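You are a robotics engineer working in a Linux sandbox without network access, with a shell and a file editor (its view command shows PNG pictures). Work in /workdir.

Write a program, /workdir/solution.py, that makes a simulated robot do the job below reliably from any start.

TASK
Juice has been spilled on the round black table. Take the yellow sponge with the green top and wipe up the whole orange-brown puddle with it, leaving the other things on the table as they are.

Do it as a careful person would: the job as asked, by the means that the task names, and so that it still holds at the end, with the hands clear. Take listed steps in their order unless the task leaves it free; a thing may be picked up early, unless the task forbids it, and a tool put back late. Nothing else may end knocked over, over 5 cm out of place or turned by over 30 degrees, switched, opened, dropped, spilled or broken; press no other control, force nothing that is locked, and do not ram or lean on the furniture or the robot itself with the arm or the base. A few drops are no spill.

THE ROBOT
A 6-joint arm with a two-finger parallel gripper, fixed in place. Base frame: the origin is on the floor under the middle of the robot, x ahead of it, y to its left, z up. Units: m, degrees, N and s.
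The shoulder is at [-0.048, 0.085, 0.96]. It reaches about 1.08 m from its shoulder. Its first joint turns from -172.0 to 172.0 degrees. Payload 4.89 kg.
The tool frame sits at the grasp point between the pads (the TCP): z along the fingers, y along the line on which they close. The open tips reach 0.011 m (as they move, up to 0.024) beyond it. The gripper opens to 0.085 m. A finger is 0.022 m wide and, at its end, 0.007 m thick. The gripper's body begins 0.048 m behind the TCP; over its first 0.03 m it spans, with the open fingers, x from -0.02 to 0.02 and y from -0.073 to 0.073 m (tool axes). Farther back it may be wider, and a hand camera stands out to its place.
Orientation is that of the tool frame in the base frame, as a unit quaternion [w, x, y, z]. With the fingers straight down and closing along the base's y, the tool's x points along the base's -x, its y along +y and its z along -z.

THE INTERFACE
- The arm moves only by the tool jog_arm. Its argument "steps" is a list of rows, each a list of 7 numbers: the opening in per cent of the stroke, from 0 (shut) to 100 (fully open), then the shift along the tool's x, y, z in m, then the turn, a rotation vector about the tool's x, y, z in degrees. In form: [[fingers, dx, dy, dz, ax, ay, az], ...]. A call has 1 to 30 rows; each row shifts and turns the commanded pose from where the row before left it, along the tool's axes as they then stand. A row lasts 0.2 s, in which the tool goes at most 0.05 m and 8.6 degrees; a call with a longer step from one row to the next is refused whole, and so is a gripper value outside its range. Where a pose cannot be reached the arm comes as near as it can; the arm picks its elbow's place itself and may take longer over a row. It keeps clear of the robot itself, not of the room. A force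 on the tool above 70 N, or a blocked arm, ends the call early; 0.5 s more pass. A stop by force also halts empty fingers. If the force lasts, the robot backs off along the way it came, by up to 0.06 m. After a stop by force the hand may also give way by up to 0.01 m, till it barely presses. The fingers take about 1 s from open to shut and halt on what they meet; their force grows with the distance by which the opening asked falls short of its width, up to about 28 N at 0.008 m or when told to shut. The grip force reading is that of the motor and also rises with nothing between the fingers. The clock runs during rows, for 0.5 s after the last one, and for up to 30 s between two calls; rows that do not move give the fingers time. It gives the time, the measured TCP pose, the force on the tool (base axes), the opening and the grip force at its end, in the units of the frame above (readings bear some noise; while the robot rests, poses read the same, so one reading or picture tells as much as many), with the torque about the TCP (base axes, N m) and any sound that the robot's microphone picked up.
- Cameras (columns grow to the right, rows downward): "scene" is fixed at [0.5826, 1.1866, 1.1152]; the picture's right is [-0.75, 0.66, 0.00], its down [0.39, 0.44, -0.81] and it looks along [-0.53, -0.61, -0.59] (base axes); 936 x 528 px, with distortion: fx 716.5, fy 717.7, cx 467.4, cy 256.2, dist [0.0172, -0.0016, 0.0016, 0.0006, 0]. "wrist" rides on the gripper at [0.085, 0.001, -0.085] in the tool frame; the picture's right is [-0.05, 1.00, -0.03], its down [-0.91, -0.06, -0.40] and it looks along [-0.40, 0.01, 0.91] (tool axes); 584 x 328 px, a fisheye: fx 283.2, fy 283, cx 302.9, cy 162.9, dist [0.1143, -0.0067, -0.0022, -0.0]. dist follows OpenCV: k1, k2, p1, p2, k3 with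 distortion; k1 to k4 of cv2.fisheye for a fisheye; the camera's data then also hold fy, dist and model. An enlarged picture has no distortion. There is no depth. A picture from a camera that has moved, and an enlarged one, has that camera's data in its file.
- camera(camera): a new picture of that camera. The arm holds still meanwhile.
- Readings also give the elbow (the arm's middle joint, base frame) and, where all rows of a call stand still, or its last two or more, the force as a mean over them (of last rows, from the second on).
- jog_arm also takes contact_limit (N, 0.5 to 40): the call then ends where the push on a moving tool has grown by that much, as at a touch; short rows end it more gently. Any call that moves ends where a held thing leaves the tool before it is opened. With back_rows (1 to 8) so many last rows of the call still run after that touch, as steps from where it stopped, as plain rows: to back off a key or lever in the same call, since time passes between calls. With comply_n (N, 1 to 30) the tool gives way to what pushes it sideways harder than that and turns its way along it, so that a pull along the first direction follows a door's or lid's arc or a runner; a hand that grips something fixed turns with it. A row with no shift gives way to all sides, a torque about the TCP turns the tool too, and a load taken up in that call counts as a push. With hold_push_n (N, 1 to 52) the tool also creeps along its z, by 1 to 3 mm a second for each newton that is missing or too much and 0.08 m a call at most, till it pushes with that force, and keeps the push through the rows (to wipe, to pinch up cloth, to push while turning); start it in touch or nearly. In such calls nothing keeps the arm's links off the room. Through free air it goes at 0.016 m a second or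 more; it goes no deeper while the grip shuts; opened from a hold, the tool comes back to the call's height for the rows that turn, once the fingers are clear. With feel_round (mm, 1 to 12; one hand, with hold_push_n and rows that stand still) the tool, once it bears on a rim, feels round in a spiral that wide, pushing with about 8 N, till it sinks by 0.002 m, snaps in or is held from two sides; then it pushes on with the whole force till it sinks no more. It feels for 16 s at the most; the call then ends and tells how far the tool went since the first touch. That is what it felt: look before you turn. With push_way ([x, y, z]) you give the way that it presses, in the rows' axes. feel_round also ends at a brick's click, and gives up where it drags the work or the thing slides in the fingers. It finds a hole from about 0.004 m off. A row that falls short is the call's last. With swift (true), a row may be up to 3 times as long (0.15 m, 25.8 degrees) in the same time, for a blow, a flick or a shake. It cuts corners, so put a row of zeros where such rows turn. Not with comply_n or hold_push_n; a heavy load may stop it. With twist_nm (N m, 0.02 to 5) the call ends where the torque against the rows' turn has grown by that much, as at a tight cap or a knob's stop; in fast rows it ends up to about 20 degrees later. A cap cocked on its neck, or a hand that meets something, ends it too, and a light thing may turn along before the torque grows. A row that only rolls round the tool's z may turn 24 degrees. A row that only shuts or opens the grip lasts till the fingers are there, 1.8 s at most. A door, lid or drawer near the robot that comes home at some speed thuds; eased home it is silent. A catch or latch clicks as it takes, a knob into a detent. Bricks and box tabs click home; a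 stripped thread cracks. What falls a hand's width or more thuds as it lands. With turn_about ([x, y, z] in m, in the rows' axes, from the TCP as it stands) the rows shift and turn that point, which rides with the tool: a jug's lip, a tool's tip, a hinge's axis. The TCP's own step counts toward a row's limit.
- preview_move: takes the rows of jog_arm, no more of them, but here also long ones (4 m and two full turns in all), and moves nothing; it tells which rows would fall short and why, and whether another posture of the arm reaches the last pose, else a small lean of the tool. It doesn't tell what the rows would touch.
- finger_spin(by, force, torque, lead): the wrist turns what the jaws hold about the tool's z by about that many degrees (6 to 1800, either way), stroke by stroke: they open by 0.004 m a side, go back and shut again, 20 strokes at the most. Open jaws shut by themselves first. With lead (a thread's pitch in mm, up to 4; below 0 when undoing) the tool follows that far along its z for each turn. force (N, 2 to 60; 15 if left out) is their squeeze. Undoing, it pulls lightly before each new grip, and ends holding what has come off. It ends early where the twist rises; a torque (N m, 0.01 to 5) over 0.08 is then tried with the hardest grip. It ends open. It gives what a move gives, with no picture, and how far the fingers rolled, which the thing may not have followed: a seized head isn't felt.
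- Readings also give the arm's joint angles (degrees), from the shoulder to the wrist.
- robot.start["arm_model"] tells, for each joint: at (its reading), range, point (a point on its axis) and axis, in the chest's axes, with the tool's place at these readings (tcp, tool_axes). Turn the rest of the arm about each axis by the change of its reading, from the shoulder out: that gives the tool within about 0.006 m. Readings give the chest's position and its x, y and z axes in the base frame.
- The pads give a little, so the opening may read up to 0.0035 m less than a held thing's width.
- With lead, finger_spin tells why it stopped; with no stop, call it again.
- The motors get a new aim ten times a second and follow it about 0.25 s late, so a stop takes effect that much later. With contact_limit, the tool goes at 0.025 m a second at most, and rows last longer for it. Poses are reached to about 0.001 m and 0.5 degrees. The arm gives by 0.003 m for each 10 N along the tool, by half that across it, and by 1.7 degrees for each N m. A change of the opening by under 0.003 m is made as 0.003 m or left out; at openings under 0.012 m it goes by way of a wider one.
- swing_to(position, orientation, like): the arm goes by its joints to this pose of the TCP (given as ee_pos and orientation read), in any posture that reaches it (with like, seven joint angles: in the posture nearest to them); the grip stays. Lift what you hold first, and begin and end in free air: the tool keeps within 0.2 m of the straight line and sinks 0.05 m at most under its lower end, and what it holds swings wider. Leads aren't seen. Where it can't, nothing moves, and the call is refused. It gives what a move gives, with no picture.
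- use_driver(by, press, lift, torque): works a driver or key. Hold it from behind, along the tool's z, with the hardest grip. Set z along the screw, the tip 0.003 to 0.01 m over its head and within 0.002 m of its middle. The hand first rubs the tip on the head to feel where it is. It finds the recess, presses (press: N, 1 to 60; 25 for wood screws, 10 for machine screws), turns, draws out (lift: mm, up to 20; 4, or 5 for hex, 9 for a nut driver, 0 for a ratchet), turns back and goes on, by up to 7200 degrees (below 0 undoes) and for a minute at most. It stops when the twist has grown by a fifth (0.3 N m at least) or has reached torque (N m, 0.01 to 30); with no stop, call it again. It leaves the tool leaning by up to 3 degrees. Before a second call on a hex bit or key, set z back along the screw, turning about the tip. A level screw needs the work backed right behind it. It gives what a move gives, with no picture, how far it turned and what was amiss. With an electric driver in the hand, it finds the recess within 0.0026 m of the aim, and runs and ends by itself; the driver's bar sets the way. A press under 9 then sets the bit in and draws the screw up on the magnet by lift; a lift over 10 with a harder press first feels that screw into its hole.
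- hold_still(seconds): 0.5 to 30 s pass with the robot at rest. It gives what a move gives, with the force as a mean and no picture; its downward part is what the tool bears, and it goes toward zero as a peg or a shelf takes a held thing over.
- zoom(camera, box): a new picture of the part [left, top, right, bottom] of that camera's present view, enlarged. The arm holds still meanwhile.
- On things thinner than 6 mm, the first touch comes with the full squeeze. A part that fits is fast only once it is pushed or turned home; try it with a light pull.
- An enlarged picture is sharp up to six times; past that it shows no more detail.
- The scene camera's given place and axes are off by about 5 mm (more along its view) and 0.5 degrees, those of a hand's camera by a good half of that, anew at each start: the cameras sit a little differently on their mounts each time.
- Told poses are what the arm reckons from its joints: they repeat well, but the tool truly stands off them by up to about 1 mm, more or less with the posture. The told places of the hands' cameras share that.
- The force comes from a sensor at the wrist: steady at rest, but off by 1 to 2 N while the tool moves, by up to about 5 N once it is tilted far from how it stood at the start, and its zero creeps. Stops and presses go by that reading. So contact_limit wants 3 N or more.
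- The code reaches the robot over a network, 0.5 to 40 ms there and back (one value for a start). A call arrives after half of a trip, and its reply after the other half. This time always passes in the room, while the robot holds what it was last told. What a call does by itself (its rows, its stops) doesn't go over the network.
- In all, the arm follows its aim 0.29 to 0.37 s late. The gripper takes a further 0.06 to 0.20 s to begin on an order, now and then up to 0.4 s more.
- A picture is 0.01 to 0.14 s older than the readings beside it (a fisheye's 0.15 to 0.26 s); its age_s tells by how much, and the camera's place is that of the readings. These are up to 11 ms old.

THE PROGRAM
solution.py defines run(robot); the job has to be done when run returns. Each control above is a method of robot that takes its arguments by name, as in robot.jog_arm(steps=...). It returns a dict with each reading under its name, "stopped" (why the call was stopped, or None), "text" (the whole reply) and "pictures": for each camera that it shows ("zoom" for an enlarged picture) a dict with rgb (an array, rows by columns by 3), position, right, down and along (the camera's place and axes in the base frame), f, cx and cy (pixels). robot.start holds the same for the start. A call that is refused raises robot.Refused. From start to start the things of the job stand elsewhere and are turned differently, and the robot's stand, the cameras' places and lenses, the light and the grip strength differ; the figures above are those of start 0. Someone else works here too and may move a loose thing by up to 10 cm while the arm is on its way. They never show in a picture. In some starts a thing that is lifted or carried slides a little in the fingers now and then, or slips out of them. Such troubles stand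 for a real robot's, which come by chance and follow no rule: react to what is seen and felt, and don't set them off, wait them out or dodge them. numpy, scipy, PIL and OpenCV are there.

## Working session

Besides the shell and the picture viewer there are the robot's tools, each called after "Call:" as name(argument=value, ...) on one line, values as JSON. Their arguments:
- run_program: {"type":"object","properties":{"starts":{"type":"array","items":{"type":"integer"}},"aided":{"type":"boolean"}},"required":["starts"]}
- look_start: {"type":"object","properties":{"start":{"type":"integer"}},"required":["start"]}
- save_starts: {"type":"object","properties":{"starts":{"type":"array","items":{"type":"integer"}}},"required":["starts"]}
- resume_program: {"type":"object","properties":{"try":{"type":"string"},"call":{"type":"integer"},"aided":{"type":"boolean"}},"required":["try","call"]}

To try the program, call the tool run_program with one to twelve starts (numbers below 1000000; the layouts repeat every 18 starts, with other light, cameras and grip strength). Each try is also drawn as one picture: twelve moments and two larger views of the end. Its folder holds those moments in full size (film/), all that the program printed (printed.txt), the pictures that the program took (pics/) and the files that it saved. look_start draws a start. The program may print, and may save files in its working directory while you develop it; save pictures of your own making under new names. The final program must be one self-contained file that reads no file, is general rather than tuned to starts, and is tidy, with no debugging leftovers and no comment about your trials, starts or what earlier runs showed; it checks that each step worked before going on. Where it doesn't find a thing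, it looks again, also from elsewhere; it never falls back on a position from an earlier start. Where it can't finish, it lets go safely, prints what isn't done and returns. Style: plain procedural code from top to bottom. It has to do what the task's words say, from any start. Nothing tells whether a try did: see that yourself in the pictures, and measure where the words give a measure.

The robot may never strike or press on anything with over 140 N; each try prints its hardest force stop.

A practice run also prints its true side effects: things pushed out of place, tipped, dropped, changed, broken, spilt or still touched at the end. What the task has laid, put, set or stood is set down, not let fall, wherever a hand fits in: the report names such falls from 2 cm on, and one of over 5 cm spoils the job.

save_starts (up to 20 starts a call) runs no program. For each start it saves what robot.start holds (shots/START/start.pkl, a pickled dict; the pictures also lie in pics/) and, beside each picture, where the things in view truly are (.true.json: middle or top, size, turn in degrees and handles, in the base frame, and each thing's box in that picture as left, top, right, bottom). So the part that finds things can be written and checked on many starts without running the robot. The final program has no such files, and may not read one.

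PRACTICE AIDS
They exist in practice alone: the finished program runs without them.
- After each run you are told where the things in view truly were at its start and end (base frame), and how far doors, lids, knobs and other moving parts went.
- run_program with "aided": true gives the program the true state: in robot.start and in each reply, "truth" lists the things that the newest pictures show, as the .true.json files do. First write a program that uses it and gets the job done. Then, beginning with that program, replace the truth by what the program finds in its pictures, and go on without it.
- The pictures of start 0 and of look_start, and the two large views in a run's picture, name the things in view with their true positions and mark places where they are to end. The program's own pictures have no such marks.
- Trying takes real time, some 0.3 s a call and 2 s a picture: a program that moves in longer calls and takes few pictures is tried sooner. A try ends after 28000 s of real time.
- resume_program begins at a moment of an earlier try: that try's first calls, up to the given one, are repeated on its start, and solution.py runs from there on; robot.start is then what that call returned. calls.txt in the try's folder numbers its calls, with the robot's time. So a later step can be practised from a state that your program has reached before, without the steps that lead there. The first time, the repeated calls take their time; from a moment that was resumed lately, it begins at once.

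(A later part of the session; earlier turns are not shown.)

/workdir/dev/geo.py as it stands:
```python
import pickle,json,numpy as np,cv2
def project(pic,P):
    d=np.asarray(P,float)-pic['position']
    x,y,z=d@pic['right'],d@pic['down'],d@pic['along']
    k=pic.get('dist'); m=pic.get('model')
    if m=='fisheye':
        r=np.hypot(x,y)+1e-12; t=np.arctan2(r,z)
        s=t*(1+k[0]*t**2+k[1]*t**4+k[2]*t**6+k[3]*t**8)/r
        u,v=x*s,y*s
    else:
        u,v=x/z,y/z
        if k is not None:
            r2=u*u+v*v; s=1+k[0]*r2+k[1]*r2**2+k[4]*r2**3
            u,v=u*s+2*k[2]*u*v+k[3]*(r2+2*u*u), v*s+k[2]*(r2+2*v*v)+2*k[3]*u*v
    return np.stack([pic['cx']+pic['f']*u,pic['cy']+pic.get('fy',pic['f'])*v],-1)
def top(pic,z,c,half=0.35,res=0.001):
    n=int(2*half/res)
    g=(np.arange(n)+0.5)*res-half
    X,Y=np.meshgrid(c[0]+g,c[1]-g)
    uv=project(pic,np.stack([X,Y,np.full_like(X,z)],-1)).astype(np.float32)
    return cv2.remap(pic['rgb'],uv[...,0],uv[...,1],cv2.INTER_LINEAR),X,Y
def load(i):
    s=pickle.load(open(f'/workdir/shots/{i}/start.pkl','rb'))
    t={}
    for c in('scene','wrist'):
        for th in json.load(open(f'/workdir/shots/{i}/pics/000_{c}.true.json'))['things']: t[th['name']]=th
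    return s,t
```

Call:
run_program(starts=[9,10,11,12,13,14,15,16,17], aided=true)

```text
start 9: the program ran to its end; ended at 8 s after 8 calls; force stops 0; side effects: sponge was laid on the spill, not wiped over it; picture: runs/005_start9/film.png
truly, at the start (base frame, m): sponge middle [0.288, 0.802, 0.558]; tube cap middle [0.09, 0.673, 0.62], turned -21.0 degrees; vitamin tube middle [0.09, 0.673, 0.583], turned -21.0 degrees; drinking glass middle [-0.115, 0.758, 0.604], turned -31.0 degrees; appointment card middle [0.163, 0.769, 0.542], turned -16.0 degrees; sweet bag middle [-0.075, 0.876, 0.597], turned -16.0 degrees
truly, at the end (base frame, m): sponge middle [0.288, 0.802, 0.558]; appointment card middle [0.163, 0.769, 0.542], turned -16.0 degrees; tube cap middle [0.09, 0.673, 0.62], turned -21.0 degrees; vitamin tube middle [0.09, 0.673, 0.583], turned -21.0 degrees; round table middle [0.096, 0.814, 0.267], turned -11.0 degrees; sweet bag middle [-0.075, 0.876, 0.597], turned -16.0 degrees; drinking glass middle [-0.115, 0.758, 0.604], turned -31.0 degrees; felt fox middle [-0.108, 0.945, 0.583], turned -11.0 degrees

start 10: the program ran to its end; ended at 8 s after 8 calls; force stops 0; side effects: sponge was laid on the spill, not wiped over it; picture: runs/005_start10/film.png
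truly, at the start (base frame, m): sponge middle [0.406, 0.751, 0.562]; tube cap middle [0.199, 0.596, 0.624], turned -30.0 degrees; vitamin tube middle [0.199, 0.596, 0.586], turned -30.0 degrees; appointment card middle [0.285, 0.679, 0.546], turned -25.0 degrees
truly, at the end (base frame, m): sponge middle [0.406, 0.751, 0.562]; appointment card middle [0.285, 0.679, 0.546], turned -25.0 degrees; round table middle [0.226, 0.734, 0.27], turned -20.0 degrees; vitamin tube middle [0.199, 0.596, 0.586], turned -30.0 degrees; sweet bag middle [0.068, 0.823, 0.6], turned -25.0 degrees; felt fox middle [0.046, 0.895, 0.586], turned -20.0 degrees; drinking glass middle [0.01, 0.713, 0.608], turned -40.0 degrees

start 11: the program ran to its end; ended at 8 s after 8 calls; force stops 0; side effects: sponge was laid on the spill, not wiped over it; picture: runs/005_start11/film.png
truly, at the start (base frame, m): sponge middle [0.333, 0.821, 0.557]; tube cap middle [0.144, 0.604, 0.619], turned -22.0 degrees; vitamin tube middle [0.144, 0.604, 0.581], turned -22.0 degrees; appointment card middle [0.217, 0.699, 0.541], turned -17.0 degrees
truly, at the end (base frame, m): sponge middle [0.333, 0.821, 0.557]; appointment card middle [0.217, 0.699, 0.541], turned -17.0 degrees; round table middle [0.151, 0.745, 0.265], turned -12.0 degrees; sweet bag middle [-0.019, 0.809, 0.595], turned -17.0 degrees; felt fox middle [-0.051, 0.878, 0.581], turned -12.0 degrees; drinking glass middle [-0.061, 0.692, 0.603], turned -32.0 degrees

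start 12: the program ran to its end; ended at 8 s after 8 calls; force stops 0; side effects: sponge was laid on the spill, not wiped over it; picture: runs/005_start12/film.png
truly, at the start (base frame, m): sponge middle [0.407, 0.801, 0.569]
truly, at the end (base frame, m): sponge middle [0.407, 0.801, 0.569]; appointment card middle [0.256, 0.697, 0.553], turned -24.0 degrees; round table middle [0.196, 0.751, 0.278], turned -19.0 degrees; tube cap middle [0.17, 0.613, 0.631], turned -29.0 degrees; vitamin tube middle [0.17, 0.613, 0.594], turned -29.0 degrees

start 13: the program ran to its end; ended at 9 s after 8 calls; force stops 0; side effects: sponge was laid on the spill, not wiped over it; picture: runs/005_start13/film.png
truly, at the start (base frame, m): sponge middle [0.486, 0.761, 0.575]; drinking glass middle [0.051, 0.745, 0.621], turned -42.0 degrees; flower pot middle [-0.332, 0.885, 0.801], turned -52.0 degrees; tube cap middle [0.236, 0.622, 0.637], turned -32.0 degrees; sweet bag middle [0.112, 0.853, 0.614], turned -27.0 degrees; vitamin tube middle [0.236, 0.622, 0.6], turned -32.0 degrees; black dish middle [-0.13, 1.017, 0.739], turned -31.0 degrees
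truly, at the end (base frame, m): sponge middle [0.486, 0.761, 0.575]; appointment card middle [0.326, 0.702, 0.559], turned -27.0 degrees; round table middle [0.268, 0.759, 0.284], turned -22.0 degrees; tube cap middle [0.236, 0.622, 0.637], turned -32.0 degrees; vitamin tube middle [0.236, 0.622, 0.6], turned -32.0 degrees; sweet bag middle [0.112, 0.853, 0.614], turned -27.0 degrees; felt fox middle [0.094, 0.926, 0.6], turned -22.0 degrees; drinking glass middle [0.051, 0.745, 0.621], turned -42.0 degrees

start 14: the program ran to its end; ended at 9 s after 8 calls; force stops 0; side effects: sponge was laid on the spill, not wiped over it; picture: runs/005_start14/film.png
truly, at the start (base frame, m): sponge middle [0.287, 0.873, 0.561]; tube cap middle [0.097, 0.651, 0.623], turned -18.0 degrees; vitamin tube middle [0.097, 0.651, 0.585], turned -18.0 degrees; drinking glass middle [-0.112, 0.726, 0.607], turned -28.0 degrees
truly, at the end (base frame, m): sponge middle [0.287, 0.873, 0.561]; appointment card middle [0.165, 0.75, 0.545], turned -13.0 degrees; round table middle [0.096, 0.792, 0.269], turned -8.0 degrees; tube cap middle [0.097, 0.651, 0.623], turned -18.0 degrees; vitamin tube middle [0.097, 0.651, 0.585], turned -18.0 degrees; sweet bag middle [-0.078, 0.845, 0.599], turned -13.0 degrees; drinking glass middle [-0.112, 0.726, 0.607], turned -28.0 degrees

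start 15: the program ran to its end; ended at 8 s after 8 calls; force stops 0; side effects: sponge was laid on the spill, not wiped over it; picture: runs/005_start15/film.png
truly, at the start (base frame, m): sponge middle [0.243, 0.954, 0.573]; tube cap middle [0.058, 0.668, 0.635], turned -20.0 degrees
truly, at the end (base frame, m): sponge middle [0.243, 0.954, 0.573]; appointment card middle [0.128, 0.765, 0.557], turned -15.0 degrees; round table middle [0.06, 0.809, 0.282], turned -10.0 degrees; tube cap middle [0.058, 0.668, 0.635], turned -20.0 degrees; vitamin tube middle [0.058, 0.668, 0.598], turned -20.0 degrees; sweet bag middle [-0.113, 0.867, 0.612], turned -15.0 degrees; felt fox middle [-0.147, 0.934, 0.598], turned -10.0 degrees; drinking glass middle [-0.15, 0.748, 0.619], turned -30.0 degrees

start 16: the program ran to its end; ended at 9 s after 8 calls; force stops 0; side effects: sponge was laid on the spill, not wiped over it; picture: runs/005_start16/film.png
truly, at the start (base frame, m): sponge middle [0.275, 0.778, 0.558]; tube cap middle [0.084, 0.66, 0.62], turned -20.0 degrees; vitamin tube middle [0.084, 0.66, 0.582], turned -20.0 degrees; appointment card middle [0.156, 0.757, 0.542], turned -15.0 degrees
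truly, at the end (base frame, m): sponge middle [0.275, 0.778, 0.558]; appointment card middle [0.156, 0.757, 0.542], turned -15.0 degrees; tube cap middle [0.084, 0.66, 0.62], turned -20.0 degrees; vitamin tube middle [0.084, 0.66, 0.582], turned -20.0 degrees; round table middle [0.089, 0.801, 0.266], turned -10.0 degrees; sweet bag middle [-0.083, 0.862, 0.596], turned -15.0 degrees; drinking glass middle [-0.122, 0.744, 0.604], turned -30.0 degrees; felt fox middle [-0.116, 0.93, 0.582], turned -10.0 degrees

start 17: the program ran to its end; ended at 9 s after 8 calls; force stops 0; side effects: sponge was laid on the spill, not wiped over it; picture: runs/005_start17/film.png
truly, at the start (base frame, m): sponge middle [0.333, 0.815, 0.574]; tube cap middle [0.116, 0.619, 0.636], turned -26.0 degrees; vitamin tube middle [0.116, 0.619, 0.598], turned -26.0 degrees; drinking glass middle [-0.081, 0.721, 0.62], turned -36.0 degrees; appointment card middle [0.196, 0.708, 0.558], turned -21.0 degrees; sweet bag middle [-0.032, 0.835, 0.612], turned -21.0 degrees; round table middle [0.133, 0.758, 0.282], turned -16.0 degrees; felt fox middle [-0.058, 0.906, 0.598], turned -16.0 degrees
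truly, at the end (base frame, m): sponge middle [0.333, 0.815, 0.574]; appointment card middle [0.196, 0.708, 0.558], turned -21.0 degrees; round table middle [0.133, 0.758, 0.282], turned -16.0 degrees; sweet bag middle [-0.032, 0.835, 0.612], turned -21.0 degrees; felt fox middle [-0.058, 0.906, 0.598], turned -16.0 degrees; drinking glass middle [-0.081, 0.721, 0.62], turned -36.0 degrees
```

Call:
save_starts(starts=[18,19,20,21,22,23,24,25,26,27,28,29,30,31,32,33,34,35,36,37])

```text
shots/18: start.pkl, pics/000_scene.true.json, pics/000_wrist.true.json
shots/19: start.pkl, pics/000_scene.true.json, pics/000_wrist.true.json
shots/20: start.pkl, pics/000_scene.true.json, pics/000_wrist.true.json
shots/21: start.pkl, pics/000_scene.true.json, pics/000_wrist.true.json
shots/22: start.pkl, pics/000_scene.true.json, pics/000_wrist.true.json
shots/23: start.pkl, pics/000_scene.true.json, pics/000_wrist.true.json
shots/24: start.pkl, pics/000_scene.true.json, pics/000_wrist.true.json
shots/25: start.pkl, pics/000_scene.true.json, pics/000_wrist.true.json
shots/26: start.pkl, pics/000_scene.true.json, pics/000_wrist.true.json
shots/27: start.pkl, pics/000_scene.true.json, pics/000_wrist.true.json
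shots/28: start.pkl, pics/000_scene.true.json, pics/000_wrist.true.json
shots/29: start.pkl, pics/000_scene.true.json, pics/000_wrist.true.json
shots/30: start.pkl, pics/000_scene.true.json, pics/000_wrist.true.json
shots/31: start.pkl, pics/000_scene.true.json, pics/000_wrist.true.json
shots/32: start.pkl, pics/000_scene.true.json, pics/000_wrist.true.json
shots/33: start.pkl, pics/000_scene.true.json, pics/000_wrist.true.json
shots/34: start.pkl, pics/000_scene.true.json, pics/000_wrist.true.json
shots/35: start.pkl, pics/000_scene.true.json, pics/000_wrist.true.json
shots/36: start.pkl, pics/000_scene.true.json, pics/000_wrist.true.json
shots/37: start.pkl, pics/000_scene.true.json, pics/000_wrist.true.json
```

```bash
cd /workdir; ls runs/004_start0 runs/004_start0/pics; mkdir -p data; for i in $(seq 0 17); do cp runs/00[45]_start$i/views.pkl data/v$i.pkl; done; python3 -c "
import pickle,numpy as np
from PIL import Image
rows=[]
for i in (0,1,3,9,13,15):
    v=pickle.load(open(f'data/v{i}.pkl','rb'))
    rows.append(np.hstack([p['rgb'] for p,t in v[1:]]))
im=Image.fromarray(np.vstack(rows)); im.resize((im.width*3//4,im.height*3//4),Image.LANCZOS).save('pics/z.png')"
```

```text
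runs/004_start0:
calls.txt
film
film.png
pics
printed.txt
solution.py
views.pkl

runs/004_start0/pics:
000_scene.json
000_scene.png
000_wrist.json
000_wrist.png
002_wrist.json
002_wrist.png
004_wrist.json
004_wrist.png
007_wrist.json
007_wrist.png
009_wrist.json
009_wrist.png
```

View /workdir/pics/z.png

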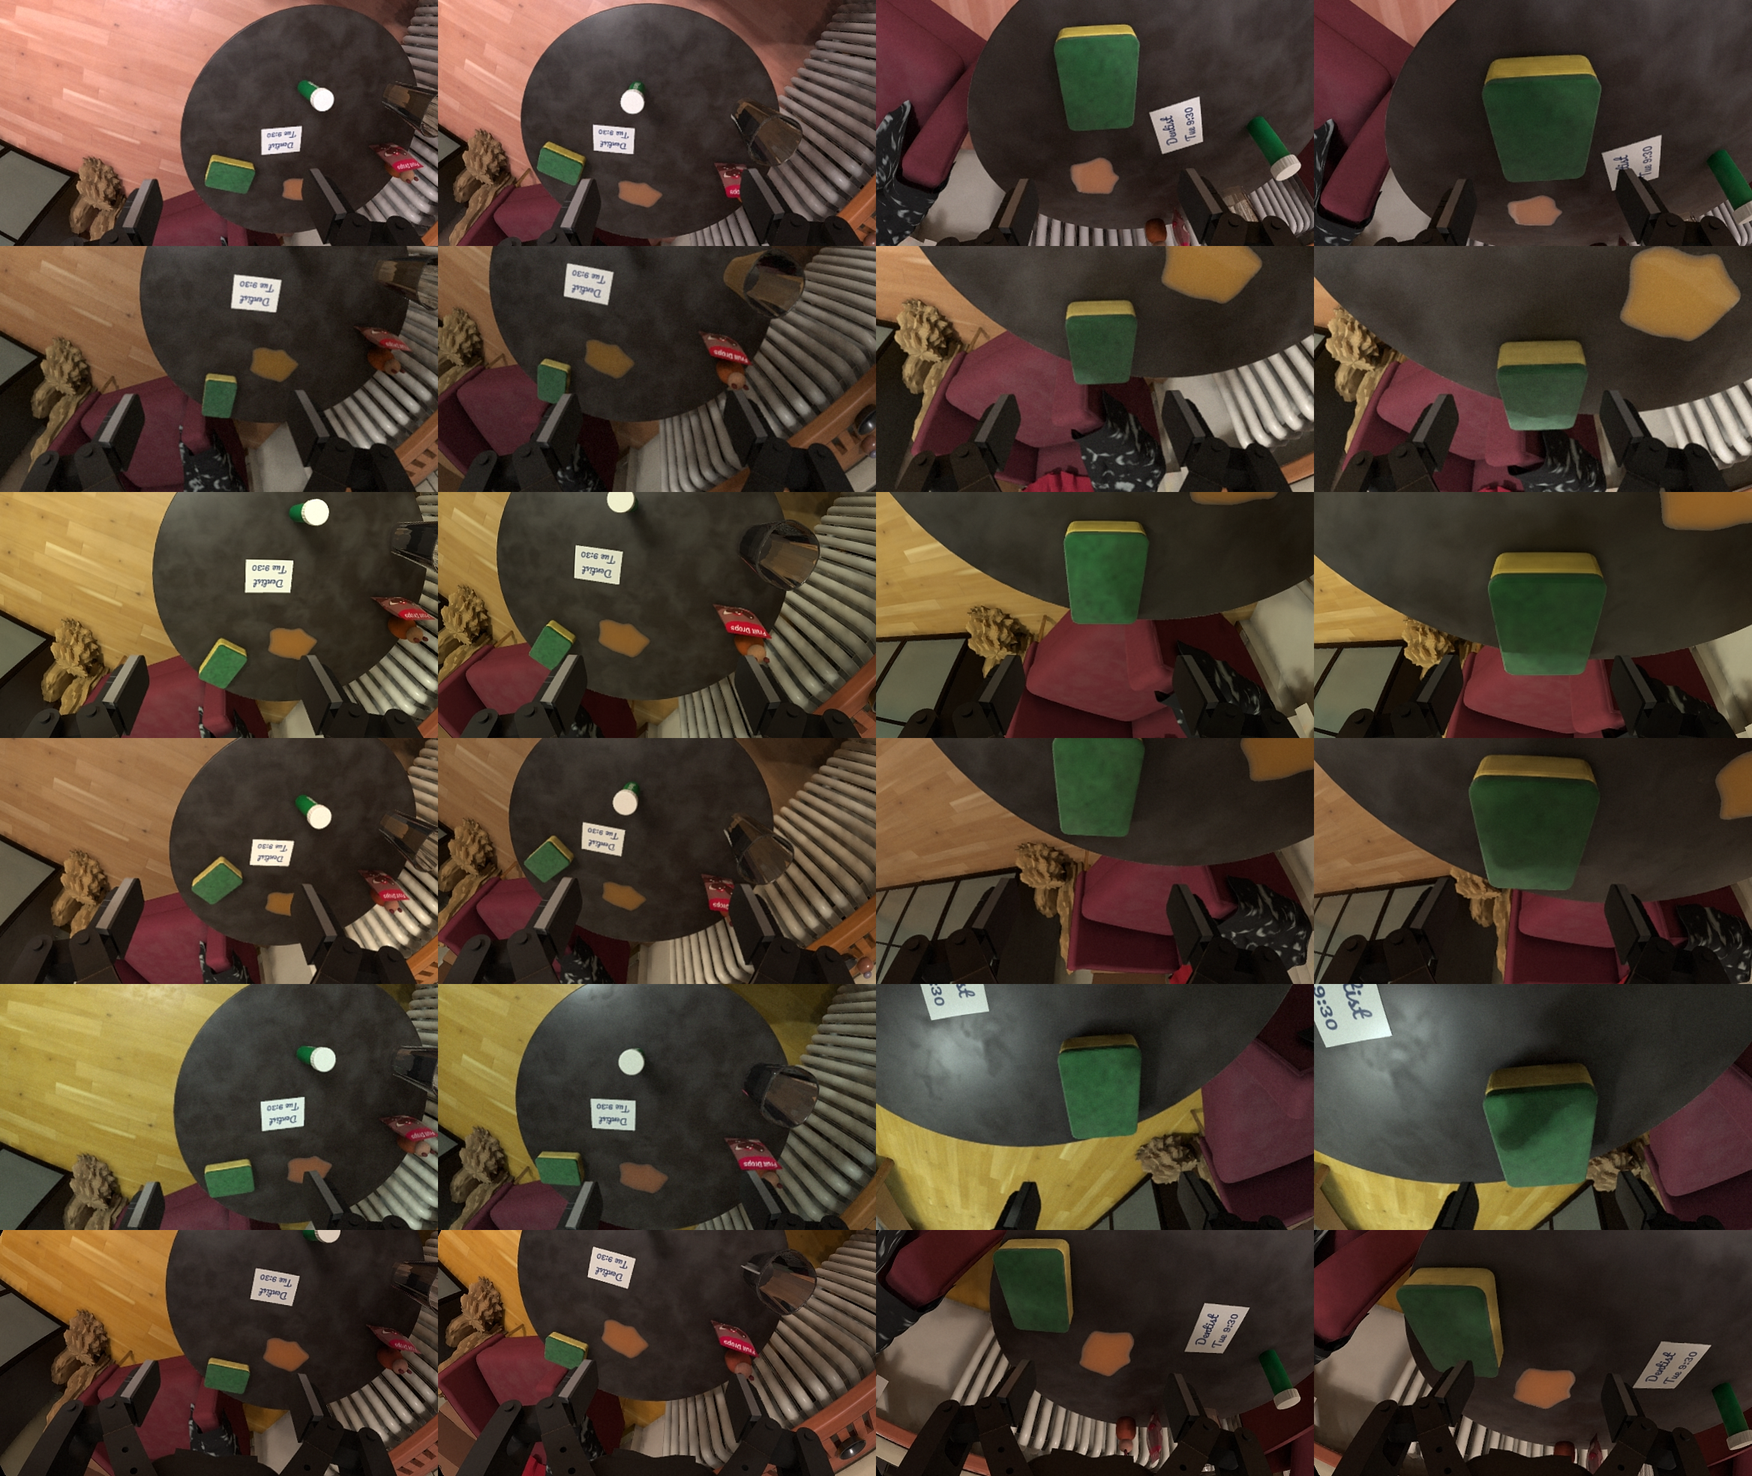

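```bash
cd /workdir/dev; cat > per.py <<'E'
import cv2, numpy as np
from geo import project
SPONGE=np.array([0.096,0.066,0.032]); GREEN=0.007
def slopes(pic,px):
    K=np.array([[pic['f'],0,pic['cx']],[0,pic.get('fy',pic['f']),pic['cy']],[0,0,1.]])
    lens=cv2.fisheye if pic.get('model')=='fisheye' else cv2
    uv=lens.undistortPoints(np.asarray(px,float).reshape(-1,1,2),K,pic.get('dist')).reshape(-1,2)
    d=uv[:,:1]*pic['right']+uv[:,1:]*pic['down']+pic['along']
    return d[:,:2]/np.maximum(-d[:,2:],1e-3)
def tints(rgb,blur=.8):
    v=np.log(cv2.GaussianBlur(rgb.astype(np.float32),(0,0),blur)+6)
    return np.dstack([v[...,0]-v[...,1],v[...,1]-v[...,2],v.mean(-1)])
def disc(r): return cv2.getStructuringElement(cv2.MORPH_ELLIPSE,(2*r+1,2*r+1))
def grow(m,r): return cv2.dilate(m.astype(np.uint8),disc(r))>0
def shrink(m,r): return ~grow(~m,r)
def blobs(m,least):
    n,lab,st,_=cv2.connectedComponentsWithStats(m.astype(np.uint8))
    return [lab==i for i in 1+np.argsort(-st[1:,4]) if st[i,4]>=least]
def outline(m):
    return max(cv2.findContours(m.astype(np.uint8),cv2.RETR_EXTERNAL,cv2.CHAIN_APPROX_NONE)[0],key=len)[:,0]
def cands(pic):
    t=tints(pic['rgb']); g=np.minimum(-t[...,0],t[...,1])
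    out=[]
    for b in blobs(grow(shrink(g>.13,2),2),250):
        ring=grow(b,7)&~grow(b,2)
        ref=np.median(t[ring],0); own=np.median(t[b],0)
        s=slopes(pic,outline(b))
        box=cv2.boxPoints(cv2.minAreaRect((s*1000).astype(np.float32)))
        u=max(box[1]-box[0],box[2]-box[1],key=np.linalg.norm); u=u/np.linalg.norm(u)
        N=np.array([u,-u,[-u[1],u[0]],[u[1],-u[0]]])
        h=(s@N.T).max(0)
        fill=cv2.contourArea(s.astype(np.float32))/((h[0]+h[1])*(h[2]+h[3]))
        yel=np.mean((t[ring][:,1]>own[1]+.15)&(t[ring][:,0]>own[0]+.25))
        out.append(dict(h=h,N=N,fill=fill,yel=yel,own=own,ref=ref,n=b.sum(),edge=b[[0,-1]].any() or b[:,[0,-1]].any()))
    return out
E
cat > t1.py <<'E'
from per import *; from geo import load; import pickle
np.set_printoptions(precision=3,suppress=True,linewidth=200)
D=[]
for i in range(38):
    s,t=load(i); D.append((f's{i}',s['pictures']['scene'],t['sponge']))
for i in range(18):
    for k,(p,t) in enumerate(pickle.load(open(f'../data/v{i}.pkl','rb'))):
        sp=[x for x in t if x['name']=='sponge']
        if k and sp: D.append((f'w{i}.{k}',p,sp[0]))
A=[];B=[];st={}
for name,p,sp in D:
    c=np.array(sp['corners'])[:,:2]; e=sorted([np.linalg.norm(c[1]-c[0]),np.linalg.norm(c[2]-c[1])])
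    if abs(e[0]-.06)>.002 or abs(e[1]-.09)>.002: print('size',name,e)
    d=p['position'][2]-sp['top_z']; ok=False
    for c in cands(p):
        h,N=c['h'],c['N']; ctr=p['position'][:2]+(h*d)@N/2
        if np.linalg.norm(ctr-sp['centre'][:2])<.03:
            ok=True; key='s' if name[0]=='s' else name[-1]
            st.setdefault(key,[]).append([c['fill'],c['yel'],*c['own'][:2],(h[0]+h[1])*d,(h[2]+h[3])*d,c['n']])
            if c['fill']>.88 and not c['edge']:
                px=np.linalg.norm(p['position']-sp['centre'])/p['f']
                A+= [[1,0,-np.minimum(h[:2],0).sum(),px],[0,1,-np.minimum(h[2:],0).sum(),px]]; B+=[(h[0]+h[1])*d,(h[2]+h[3])*d]
            else: print('poor',name,c['fill'],c['edge'])
        elif c['fill']>.8 and (h[0]+h[1])/(h[2]+h[3])<2: print('other',name,round(c['fill'],2),round(c['yel'],2),c['own'],c['n'],np.array([h[0]+h[1],h[2]+h[3]])*d)
    if not ok: print('miss',name)
x=np.linalg.lstsq(np.array(A),B,rcond=None)[0]; print(x*1000,np.std(np.array(A)@x-B))
for k,v in st.items(): print(k,np.min(v,0),np.median(v,0),np.max(v,0),sep='\n  ')
E
python3 t1.py
```

```text
other s3 0.85 0.0 [-1.119  0.556  4.126] 980 [0.062 0.031]
other s4 0.85 0.0 [-1.264  0.953  3.014] 583 [0.062 0.031]
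other s8 0.84 0.0 [-1.04   0.649  3.942] 909 [0.058 0.031]
other s9 0.85 0.0 [-1.241  0.893  3.014] 700 [0.054 0.03 ]
other s10 0.84 0.0 [-1.497  0.942  3.638] 854 [0.055 0.031]
other s11 0.85 0.0 [-1.525  0.885  3.007] 720 [0.059 0.031]
other s24 0.81 0.0 [-1.062  0.686  3.838] 689 [0.054 0.031]
other s25 0.87 0.0 [-1.133  0.744  2.808] 798 [0.05 0.03]
other s27 0.81 0.0 [-1.167  0.52   4.082] 812 [0.049 0.031]
other s30 0.84 0.0 [-1.072  0.786  3.255] 406 [0.053 0.032]
other s32 0.86 0.0 [-1.286  0.715  3.015] 662 [0.053 0.03 ]
poor w1.2 0.8437442875116848 False
poor w6.2 0.8727672306360968 False
poor w9.3 0.9562345074599624 True
poor w11.2 0.7726066386385233 False
poor w14.2 0.8025100345701198 False
poor w15.2 0.8498505459054234 False
poor w15.4 0.874264266899715 False
[  93.202   63.571    3.759 1370.199] 0.0024616370201449456
s
  [   0.924    0.      -0.633    0.316    0.094    0.065 2318.   ]
  [   0.953    0.332   -0.49     0.45     0.097    0.067 3807.5  ]
  [   0.966    0.65    -0.336    0.63     0.104    0.072 5186.   ]
1
  [   0.908    0.016   -0.557    0.344    0.093    0.065 1704.   ]
  [   0.936    0.217   -0.462    0.439    0.097    0.067 1981.5  ]
  [   0.953    0.333   -0.37     0.542    0.105    0.072 2587.   ]
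2
  [   0.773    0.153   -0.517    0.327    0.092    0.064 1429.   ]
  [   0.916    0.296   -0.436    0.419    0.096    0.067 1734.5  ]
  [   0.944    0.461   -0.329    0.516    0.1      0.073 1979.   ]
3
  [   0.946    0.      -0.574    0.371    0.09     0.061 7328.   ]
  [    0.964     0.2      -0.482     0.468     0.095     0.065 12557.   ]
  [    0.968     0.391    -0.32      0.569     0.102     0.069 17147.   ]
4
  [   0.874    0.104   -0.488    0.299    0.089    0.06  8788.   ]
  [    0.957     0.271    -0.383     0.442     0.095     0.063 18536.   ]
  [    0.962     0.479    -0.232     0.535     0.109     0.07  28403.   ]
```

```bash
cd /workdir/dev; cat > t2.py <<'E'
from per import *; from geo import load; import pickle,time
from PIL import Image
np.set_printoptions(precision=3,suppress=True,linewidth=200)
CELL=.002
def grid_about(c,half):
    g=np.arange(-half,half,CELL); return np.dstack(np.meshgrid(c[0]+g,c[1]+g))
def top_view(pic,grid,z):
    uv=project(pic,np.dstack([grid,np.full(grid.shape[:2],z)])).astype(np.float32)
    seen=cv2.remap(np.ones(pic['rgb'].shape[:2],np.uint8),uv,None,cv2.INTER_NEAREST)>0
    return cv2.remap(tints(pic['rgb']),uv,None,cv2.INTER_LINEAR,borderMode=cv2.BORDER_REPLICATE),seen
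def circle(P):
    a,b,c=np.linalg.lstsq(np.c_[2*P,np.ones(len(P))],(P**2).sum(1),rcond=None)[0]
    return np.array([a,b]),np.sqrt(max(c+a*a+b*b,0))
def table(pic,xy,z):
    grid=grid_about(xy,.64); t,seen=top_view(pic,grid,z)
    t=cv2.GaussianBlur(t,(0,0),1)
    d=np.linalg.norm(grid-xy,axis=-1); near=t[seen&(d>.05)&(d<.12)]
    dark=near[near[:,2]<=np.median(near[:,2])]
    grey=near[np.argsort(np.hypot(near[:,0],near[:,1]))[:len(near)//2]]
    t=t-np.median(grey,0)
    bare=seen&(np.hypot(t[...,0],t[...,1])<.16)&(t[...,2]<1)
    b=blobs(grow(shrink(bare,5),5),1000)
    b=max(b,key=lambda m:(m&(d<.12)).sum())
    c,r=outline(b).T; P=grid[r,c][shrink(seen,4)[r,c]]
    rng=np.random.default_rng(0); best=np.zeros(len(P),bool)
    for _ in range(400):
        c,r=circle(P[rng.choice(len(P),3,replace=False)])
        on=abs(np.linalg.norm(P-c,axis=1)-r)<.005
        if .2<r<.45 and np.linalg.norm(c-xy)<r and on.sum()>best.sum():best=on
    return *circle(P[best]),best.sum(),len(P),t,seen,grid,b
ims=[];st=[]
for i in range(38):
    s,t=load(i); sp=t['sponge']; v=pickle.load(open(f'../data/v{i%18}.pkl','rb'))
    T={x['name']:x for p,tt in v for x in tt}
    for k,p in enumerate([s['pictures']['scene']]+([v[1][0],v[2][0]] if i<18 else [])):
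        c,r,n,m,tt,seen,grid,b=table(p,np.array(sp['centre'][:2]),sp['top_z']-.032)
        ins=seen&(np.linalg.norm(grid-c,axis=-1)<r-.01)
        tt=tt-np.median(tt[ins],0)
        y=np.radians(T['round table']['yaw']+10); pc=c+np.array([[np.cos(y),-np.sin(y)],[np.sin(y),np.cos(y)]])@[.035,.117]
        dd=np.linalg.norm(grid-pc,axis=-1)
        st.append([*np.median(tt[dd<.025],0),*np.percentile(tt[b&ins],[1,99],axis=0).T.ravel()])
        e=c-T['round table']['centre'][:2]
        if np.linalg.norm(e)>.018 or abs(r-.291)>.006 or n<200: print(i,k,e,round(r,3),n,m,np.array(sp['centre'])-T['sponge']['centre'])
print(np.min(st,0),np.median(st,0),np.max(st,0),sep='\n')
E
python3 t2.py
```

```text
1 2 [-0.111  0.307] 0.357 167 2855 [0. 0. 0.]
2 1 [ 0.001 -0.001] 0.297 309 1028 [0. 0. 0.]
3 0 [-0.016  0.132] 0.417 296 3192 [0. 0. 0.]
3 1 [ 0.004 -0.01 ] 0.285 310 1178 [0. 0. 0.]
4 0 [0.011 0.005] 0.284 429 1366 [0. 0. 0.]
4 1 [ 0.002 -0.002] 0.284 240 1937 [0. 0. 0.]
4 2 [-0.071  0.022] 0.356 214 2649 [0. 0. 0.]
5 1 [-0.032 -0.   ] 0.321 231 2178 [0. 0. 0.]
5 2 [0.003 0.003] 0.284 305 1926 [0. 0. 0.]
6 0 [0.008 0.007] 0.283 467 1329 [0. 0. 0.]
6 1 [ 0.004 -0.014] 0.282 300 1571 [0. 0. 0.]
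6 2 [ 0.004 -0.008] 0.279 294 1627 [0. 0. 0.]
7 2 [-0.009 -0.002] 0.299 248 2275 [0. 0. 0.]
8 1 [ 0.006 -0.009] 0.282 331 1058 [0. 0. 0.]
8 2 [ 0.01  -0.002] 0.279 265 2355 [0. 0. 0.]
9 0 [ 0.087 -0.108] 0.248 149 1137 [0. 0. 0.]
9 1 [-0.018 -0.006] 0.302 385 2154 [0. 0. 0.]
10 0 [-0.042  0.134] 0.42 250 3110 [0. 0. 0.]
11 1 [-0.006 -0.001] 0.299 362 1803 [0. 0. 0.]
12 2 [-0.003  0.001] 0.284 351 1955 [0. 0. 0.]
13 1 [ 0.007 -0.01 ] 0.279 320 1463 [0. 0. 0.]
13 2 [ 0.001 -0.003] 0.279 327 1069 [0. 0. 0.]
15 1 [ 0.003 -0.   ] 0.28 277 2476 [0. 0. 0.]
15 2 [-0.093  0.002] 0.368 232 3173 [0. 0. 0.]
16 1 [-0.001 -0.01 ] 0.28 452 1334 [0. 0. 0.]
16 2 [-0.004 -0.008] 0.279 466 2255 [0. 0. 0.]
20 0 [0.019 0.009] 0.291 454 873 [0.    0.    0.014]
21 0 [ 0.018 -0.018] 0.284 371 2845 [ 0.     0.    -0.002]
27 0 [ 0.011 -0.008] 0.283 469 2846 [0.    0.    0.001]
[-0.057 -0.035 -0.383 -0.118  0.042 -0.138  0.047 -1.147  0.295]
[ 0.263  0.466  0.526 -0.08   0.088 -0.081  0.086 -0.575  0.659]
[ 0.452  0.941  0.944 -0.034  0.112 -0.031  0.128 -0.268  1.43 ]
```

```bash
cd /workdir/dev; python3 - <<'E'
s=open('t2.py').read()
a=s.index('def table('); b=s.index('ims=[]')
s=s[:a]+'''def table(pic,xy,z):
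    grid=grid_about(xy,.64); t,seen=top_view(pic,grid,z)
    sm=cv2.GaussianBlur(t*np.float32([2,2,1]),(0,0),1.5)
    gy,gx=np.gradient(sm,axis=(0,1))
    edge=(cv2.Canny((gx*1000).astype(np.int16),(gy*1000).astype(np.int16),40,80,L2gradient=True)>0)&shrink(seen,4)
    ang=.5*np.arctan2(cv2.GaussianBlur((2*gx*gy).sum(-1),(0,0),3),cv2.GaussianBlur((gx*gx-gy*gy).sum(-1),(0,0),3))[edge]
    P=grid[edge]; N=np.c_[np.cos(ang),np.sin(ang)]
    best=(0,)
    for r in np.arange(.22,.38,.008):
        C=np.r_[P+r*N,P-r*N]; C=C[np.linalg.norm(C-xy,axis=1)<r]
        H,ex,ey=np.histogram2d(*C.T,bins=160,range=np.c_[xy-.4,xy+.4])
        H=cv2.GaussianBlur(H,(0,0),1.5); i,j=np.unravel_index(H.argmax(),H.shape)
        if H[i,j]>best[0]: best=(H[i,j],np.array([ex[i],ey[j]])+.0025,r)
    _,c,r=best
    for tol in(.012,.006,.004):
        d=P-c; L=np.linalg.norm(d,axis=1); on=(abs(L-r)<tol)&(abs((d*N).sum(1))>.99*L)
        c,r=circle(P[on])
    arc=len(np.unique(np.round(np.degrees(np.arctan2(*d[on].T))/2)))*2
    ins=seen&(np.linalg.norm(grid-c,axis=-1)<r-.01); t=t-np.median(t[ins],0)
    b=shrink(seen&(np.hypot(t[...,0],t[...,1])<.2)&(t[...,2]<1),6)
    return c,r,arc,on.sum(),t,seen,grid,b
'''+s[b:].replace('n<200','n<150')
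open('t2.py','w').write(s)
E
time python3 t2.py
```

```text
1 1 [ 0.003 -0.005] 0.29 128 280 [0. 0. 0.]
1 2 [ 0.001 -0.004] 0.292 138 323 [0. 0. 0.]
3 1 [ 0.006 -0.007] 0.285 148 367 [0. 0. 0.]
8 1 [ 0.007 -0.008] 0.285 190 507 [0. 0. 0.]
13 1 [ 0.009 -0.011] 0.28 192 478 [0. 0. 0.]
13 2 [ 0.001 -0.003] 0.283 184 470 [0. 0. 0.]
15 1 [0.004 0.001] 0.283 144 332 [0. 0. 0.]
15 2 [-0.001 -0.001] 0.282 140 290 [0. 0. 0.]
16 1 [-0.001 -0.009] 0.284 234 607 [0. 0. 0.]
16 2 [-0.004 -0.007] 0.283 252 675 [0. 0. 0.]
20 0 [0.02 0.01] 0.294 208 584 [0.    0.    0.014]
21 0 [ 0.018 -0.019] 0.288 258 616 [ 0.     0.    -0.002]
34 0 [ 0.001 -0.018] 0.29 250 611 [0.    0.    0.004]
[ 0.027  0.055 -0.24  -0.117  0.042 -0.137  0.051 -0.807  0.211]
[ 0.269  0.498  0.533 -0.075  0.094 -0.081  0.088 -0.555  0.555]
[ 0.452  0.934  0.797 -0.037  0.122 -0.039  0.14  -0.294  0.9  ]
real	0m8.440s
user	0m7.914s
sys	0m0.930s
```

```bash
cd /workdir/dev; cat > t3.py <<'E'
from per import *; import pickle
np.set_printoptions(precision=1,suppress=True,linewidth=200)
for i in range(18):
    row=[]
    for k,(p,t) in enumerate(pickle.load(open(f'../data/v{i}.pkl','rb'))):
        if k not in(1,3,4):continue
        sp=[x for x in t if x['name']=='sponge'][0]
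        c=cands(p)[0]; h,N=c['h'],c['N']; low=.005*(h<0)
        D=(.094+.0645-h@low)/h.sum()
        xy=p['position'][:2]+(h*(D+low))@N/2
        u=p['along'][:2]/np.linalg.norm(p['along'][:2]); v=np.array([-u[1],u[0]]); e=xy-sp['centre'][:2]
        cc=np.array(sp['corners'])[:,:2]; L=max([cc[1]-cc[0],cc[2]-cc[1]],key=np.linalg.norm)
        a=(np.degrees(np.arctan2(L[1],L[0])-np.arctan2(N[0][1],N[0][0]))+90)%180-90
        row.append(np.array([e@u*1e3,e@v*1e3,(p['position'][2]-D-sp['top_z'])*1e3,a,10*(h[0]+h[1])/(h[2]+h[3])]))
    print(i,*row)
E
python3 t3.py
```

```text
0 [-3.   3.8  2.8  0.3 14.1] [-4.5  0.9 -1.3  0.  14.8] [-3.6  3.3 -3.1  0.3 15.2]
1 [-5.4 -0.   6.7 -0.9 14.7] [-5.9 -0.4  1.7 -1.2 15.3] [-8.8 -1.   4.7 -0.8 16.8]
2 [ 6.  -6.9  2.1 -0.  14.9] [-0.4 -4.2  4.5  0.7 14.9] [-3.  -3.2  2.8  0.1 15.1]
3 [ 0.7 -3.1 -8.7 -0.7 14.2] [ 2.6 -2.9 -5.7  0.2 14.5] [-0.  -2.3 -7.  -0.2 15. ]
4 [ 1.7  0.6  2.9 -1.  14.7] [ 1.1 -0.4 -1.6 -0.2 15. ] [ 0.6 -0.3 -2.6  0.4 15.5]
5 [-8.1 -2.4 11.7 -0.8 14.6] [-4.1 -1.9  0.6 -0.7 14.8] [-5.  -0.9 -1.3 -0.6 15.1]
6 [-2.6 -4.2 -4.9  0.  14.6] [-2.7 -5.9 -5.3  0.1 14.7] [-2.5 -4.7 -5.7  0.3 15. ]
7 [ 7.9 -2.9 -4.3 -0.7 14.3] [-0.4 -2.3  1.3  0.2 14.8] [-1.2 -1.2  1.8 -0.1 15.2]
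8 [-3.4 -5.   0.5  0.  14.4] [-1.1 -2.8 -1.3  0.2 14.6] [-0.3 -3.  -3.6  0.6 14.8]
9 [-2.5  2.   1.5  0.2 14.6] [-7.8  2.3  2.7  0.  14.8] [-8.7  2.5  2.   0.1 15.1]
10 [-7.7 -2.8 15.3  0.2 14.6] [-2.5 -3.8  4.6  0.6 14.9] [-4.  -2.5  3.9  0.7 15.3]
11 [-16.2  -4.   29.   -0.7  14.5] [-6.9 -4.9  9.4 -0.4 14.7] [-8.1 -3.8  7.3 -0.4 15.1]
12 [ 1.1  0.9  4.9  0.2 14.2] [ 0.7 -0.3  0.4  0.5 14.3] [-0.9 -1.  -1.5  0.4 15. ]
13 [-10.3  -6.    5.9  -1.   14.2] [ 4.3 -0.9 -4.2 -0.  14.6] [ 3.6 -1.7 -7.7 -0.3 14.8]
14 [-7.8  2.2  7.1 -0.1 14.3] [-5.1  1.2 -2.7 -0.1 14.7] [-6.1  1.4 -2.1 -0.4 14.9]
15 [ 3.5 -0.5 -5.8 -0.  14.2] [  4.5  -3.3 -10.7   0.4  14.7] [ 5.9 -3.6 -9.3  1.  14.8]
16 [-11.5   0.8   6.5  -0.8  14.4] [-0.3 -1.3 -4.  -0.7 14.6] [ 0.7 -1.4 -6.5 -0.5 14.9]
17 [-4.   1.9  3.7  0.3 14.6] [-4.3  1.7  1.   0.1 14.6] [-2.7  1.1 -0.4  0.2 14.9]
```

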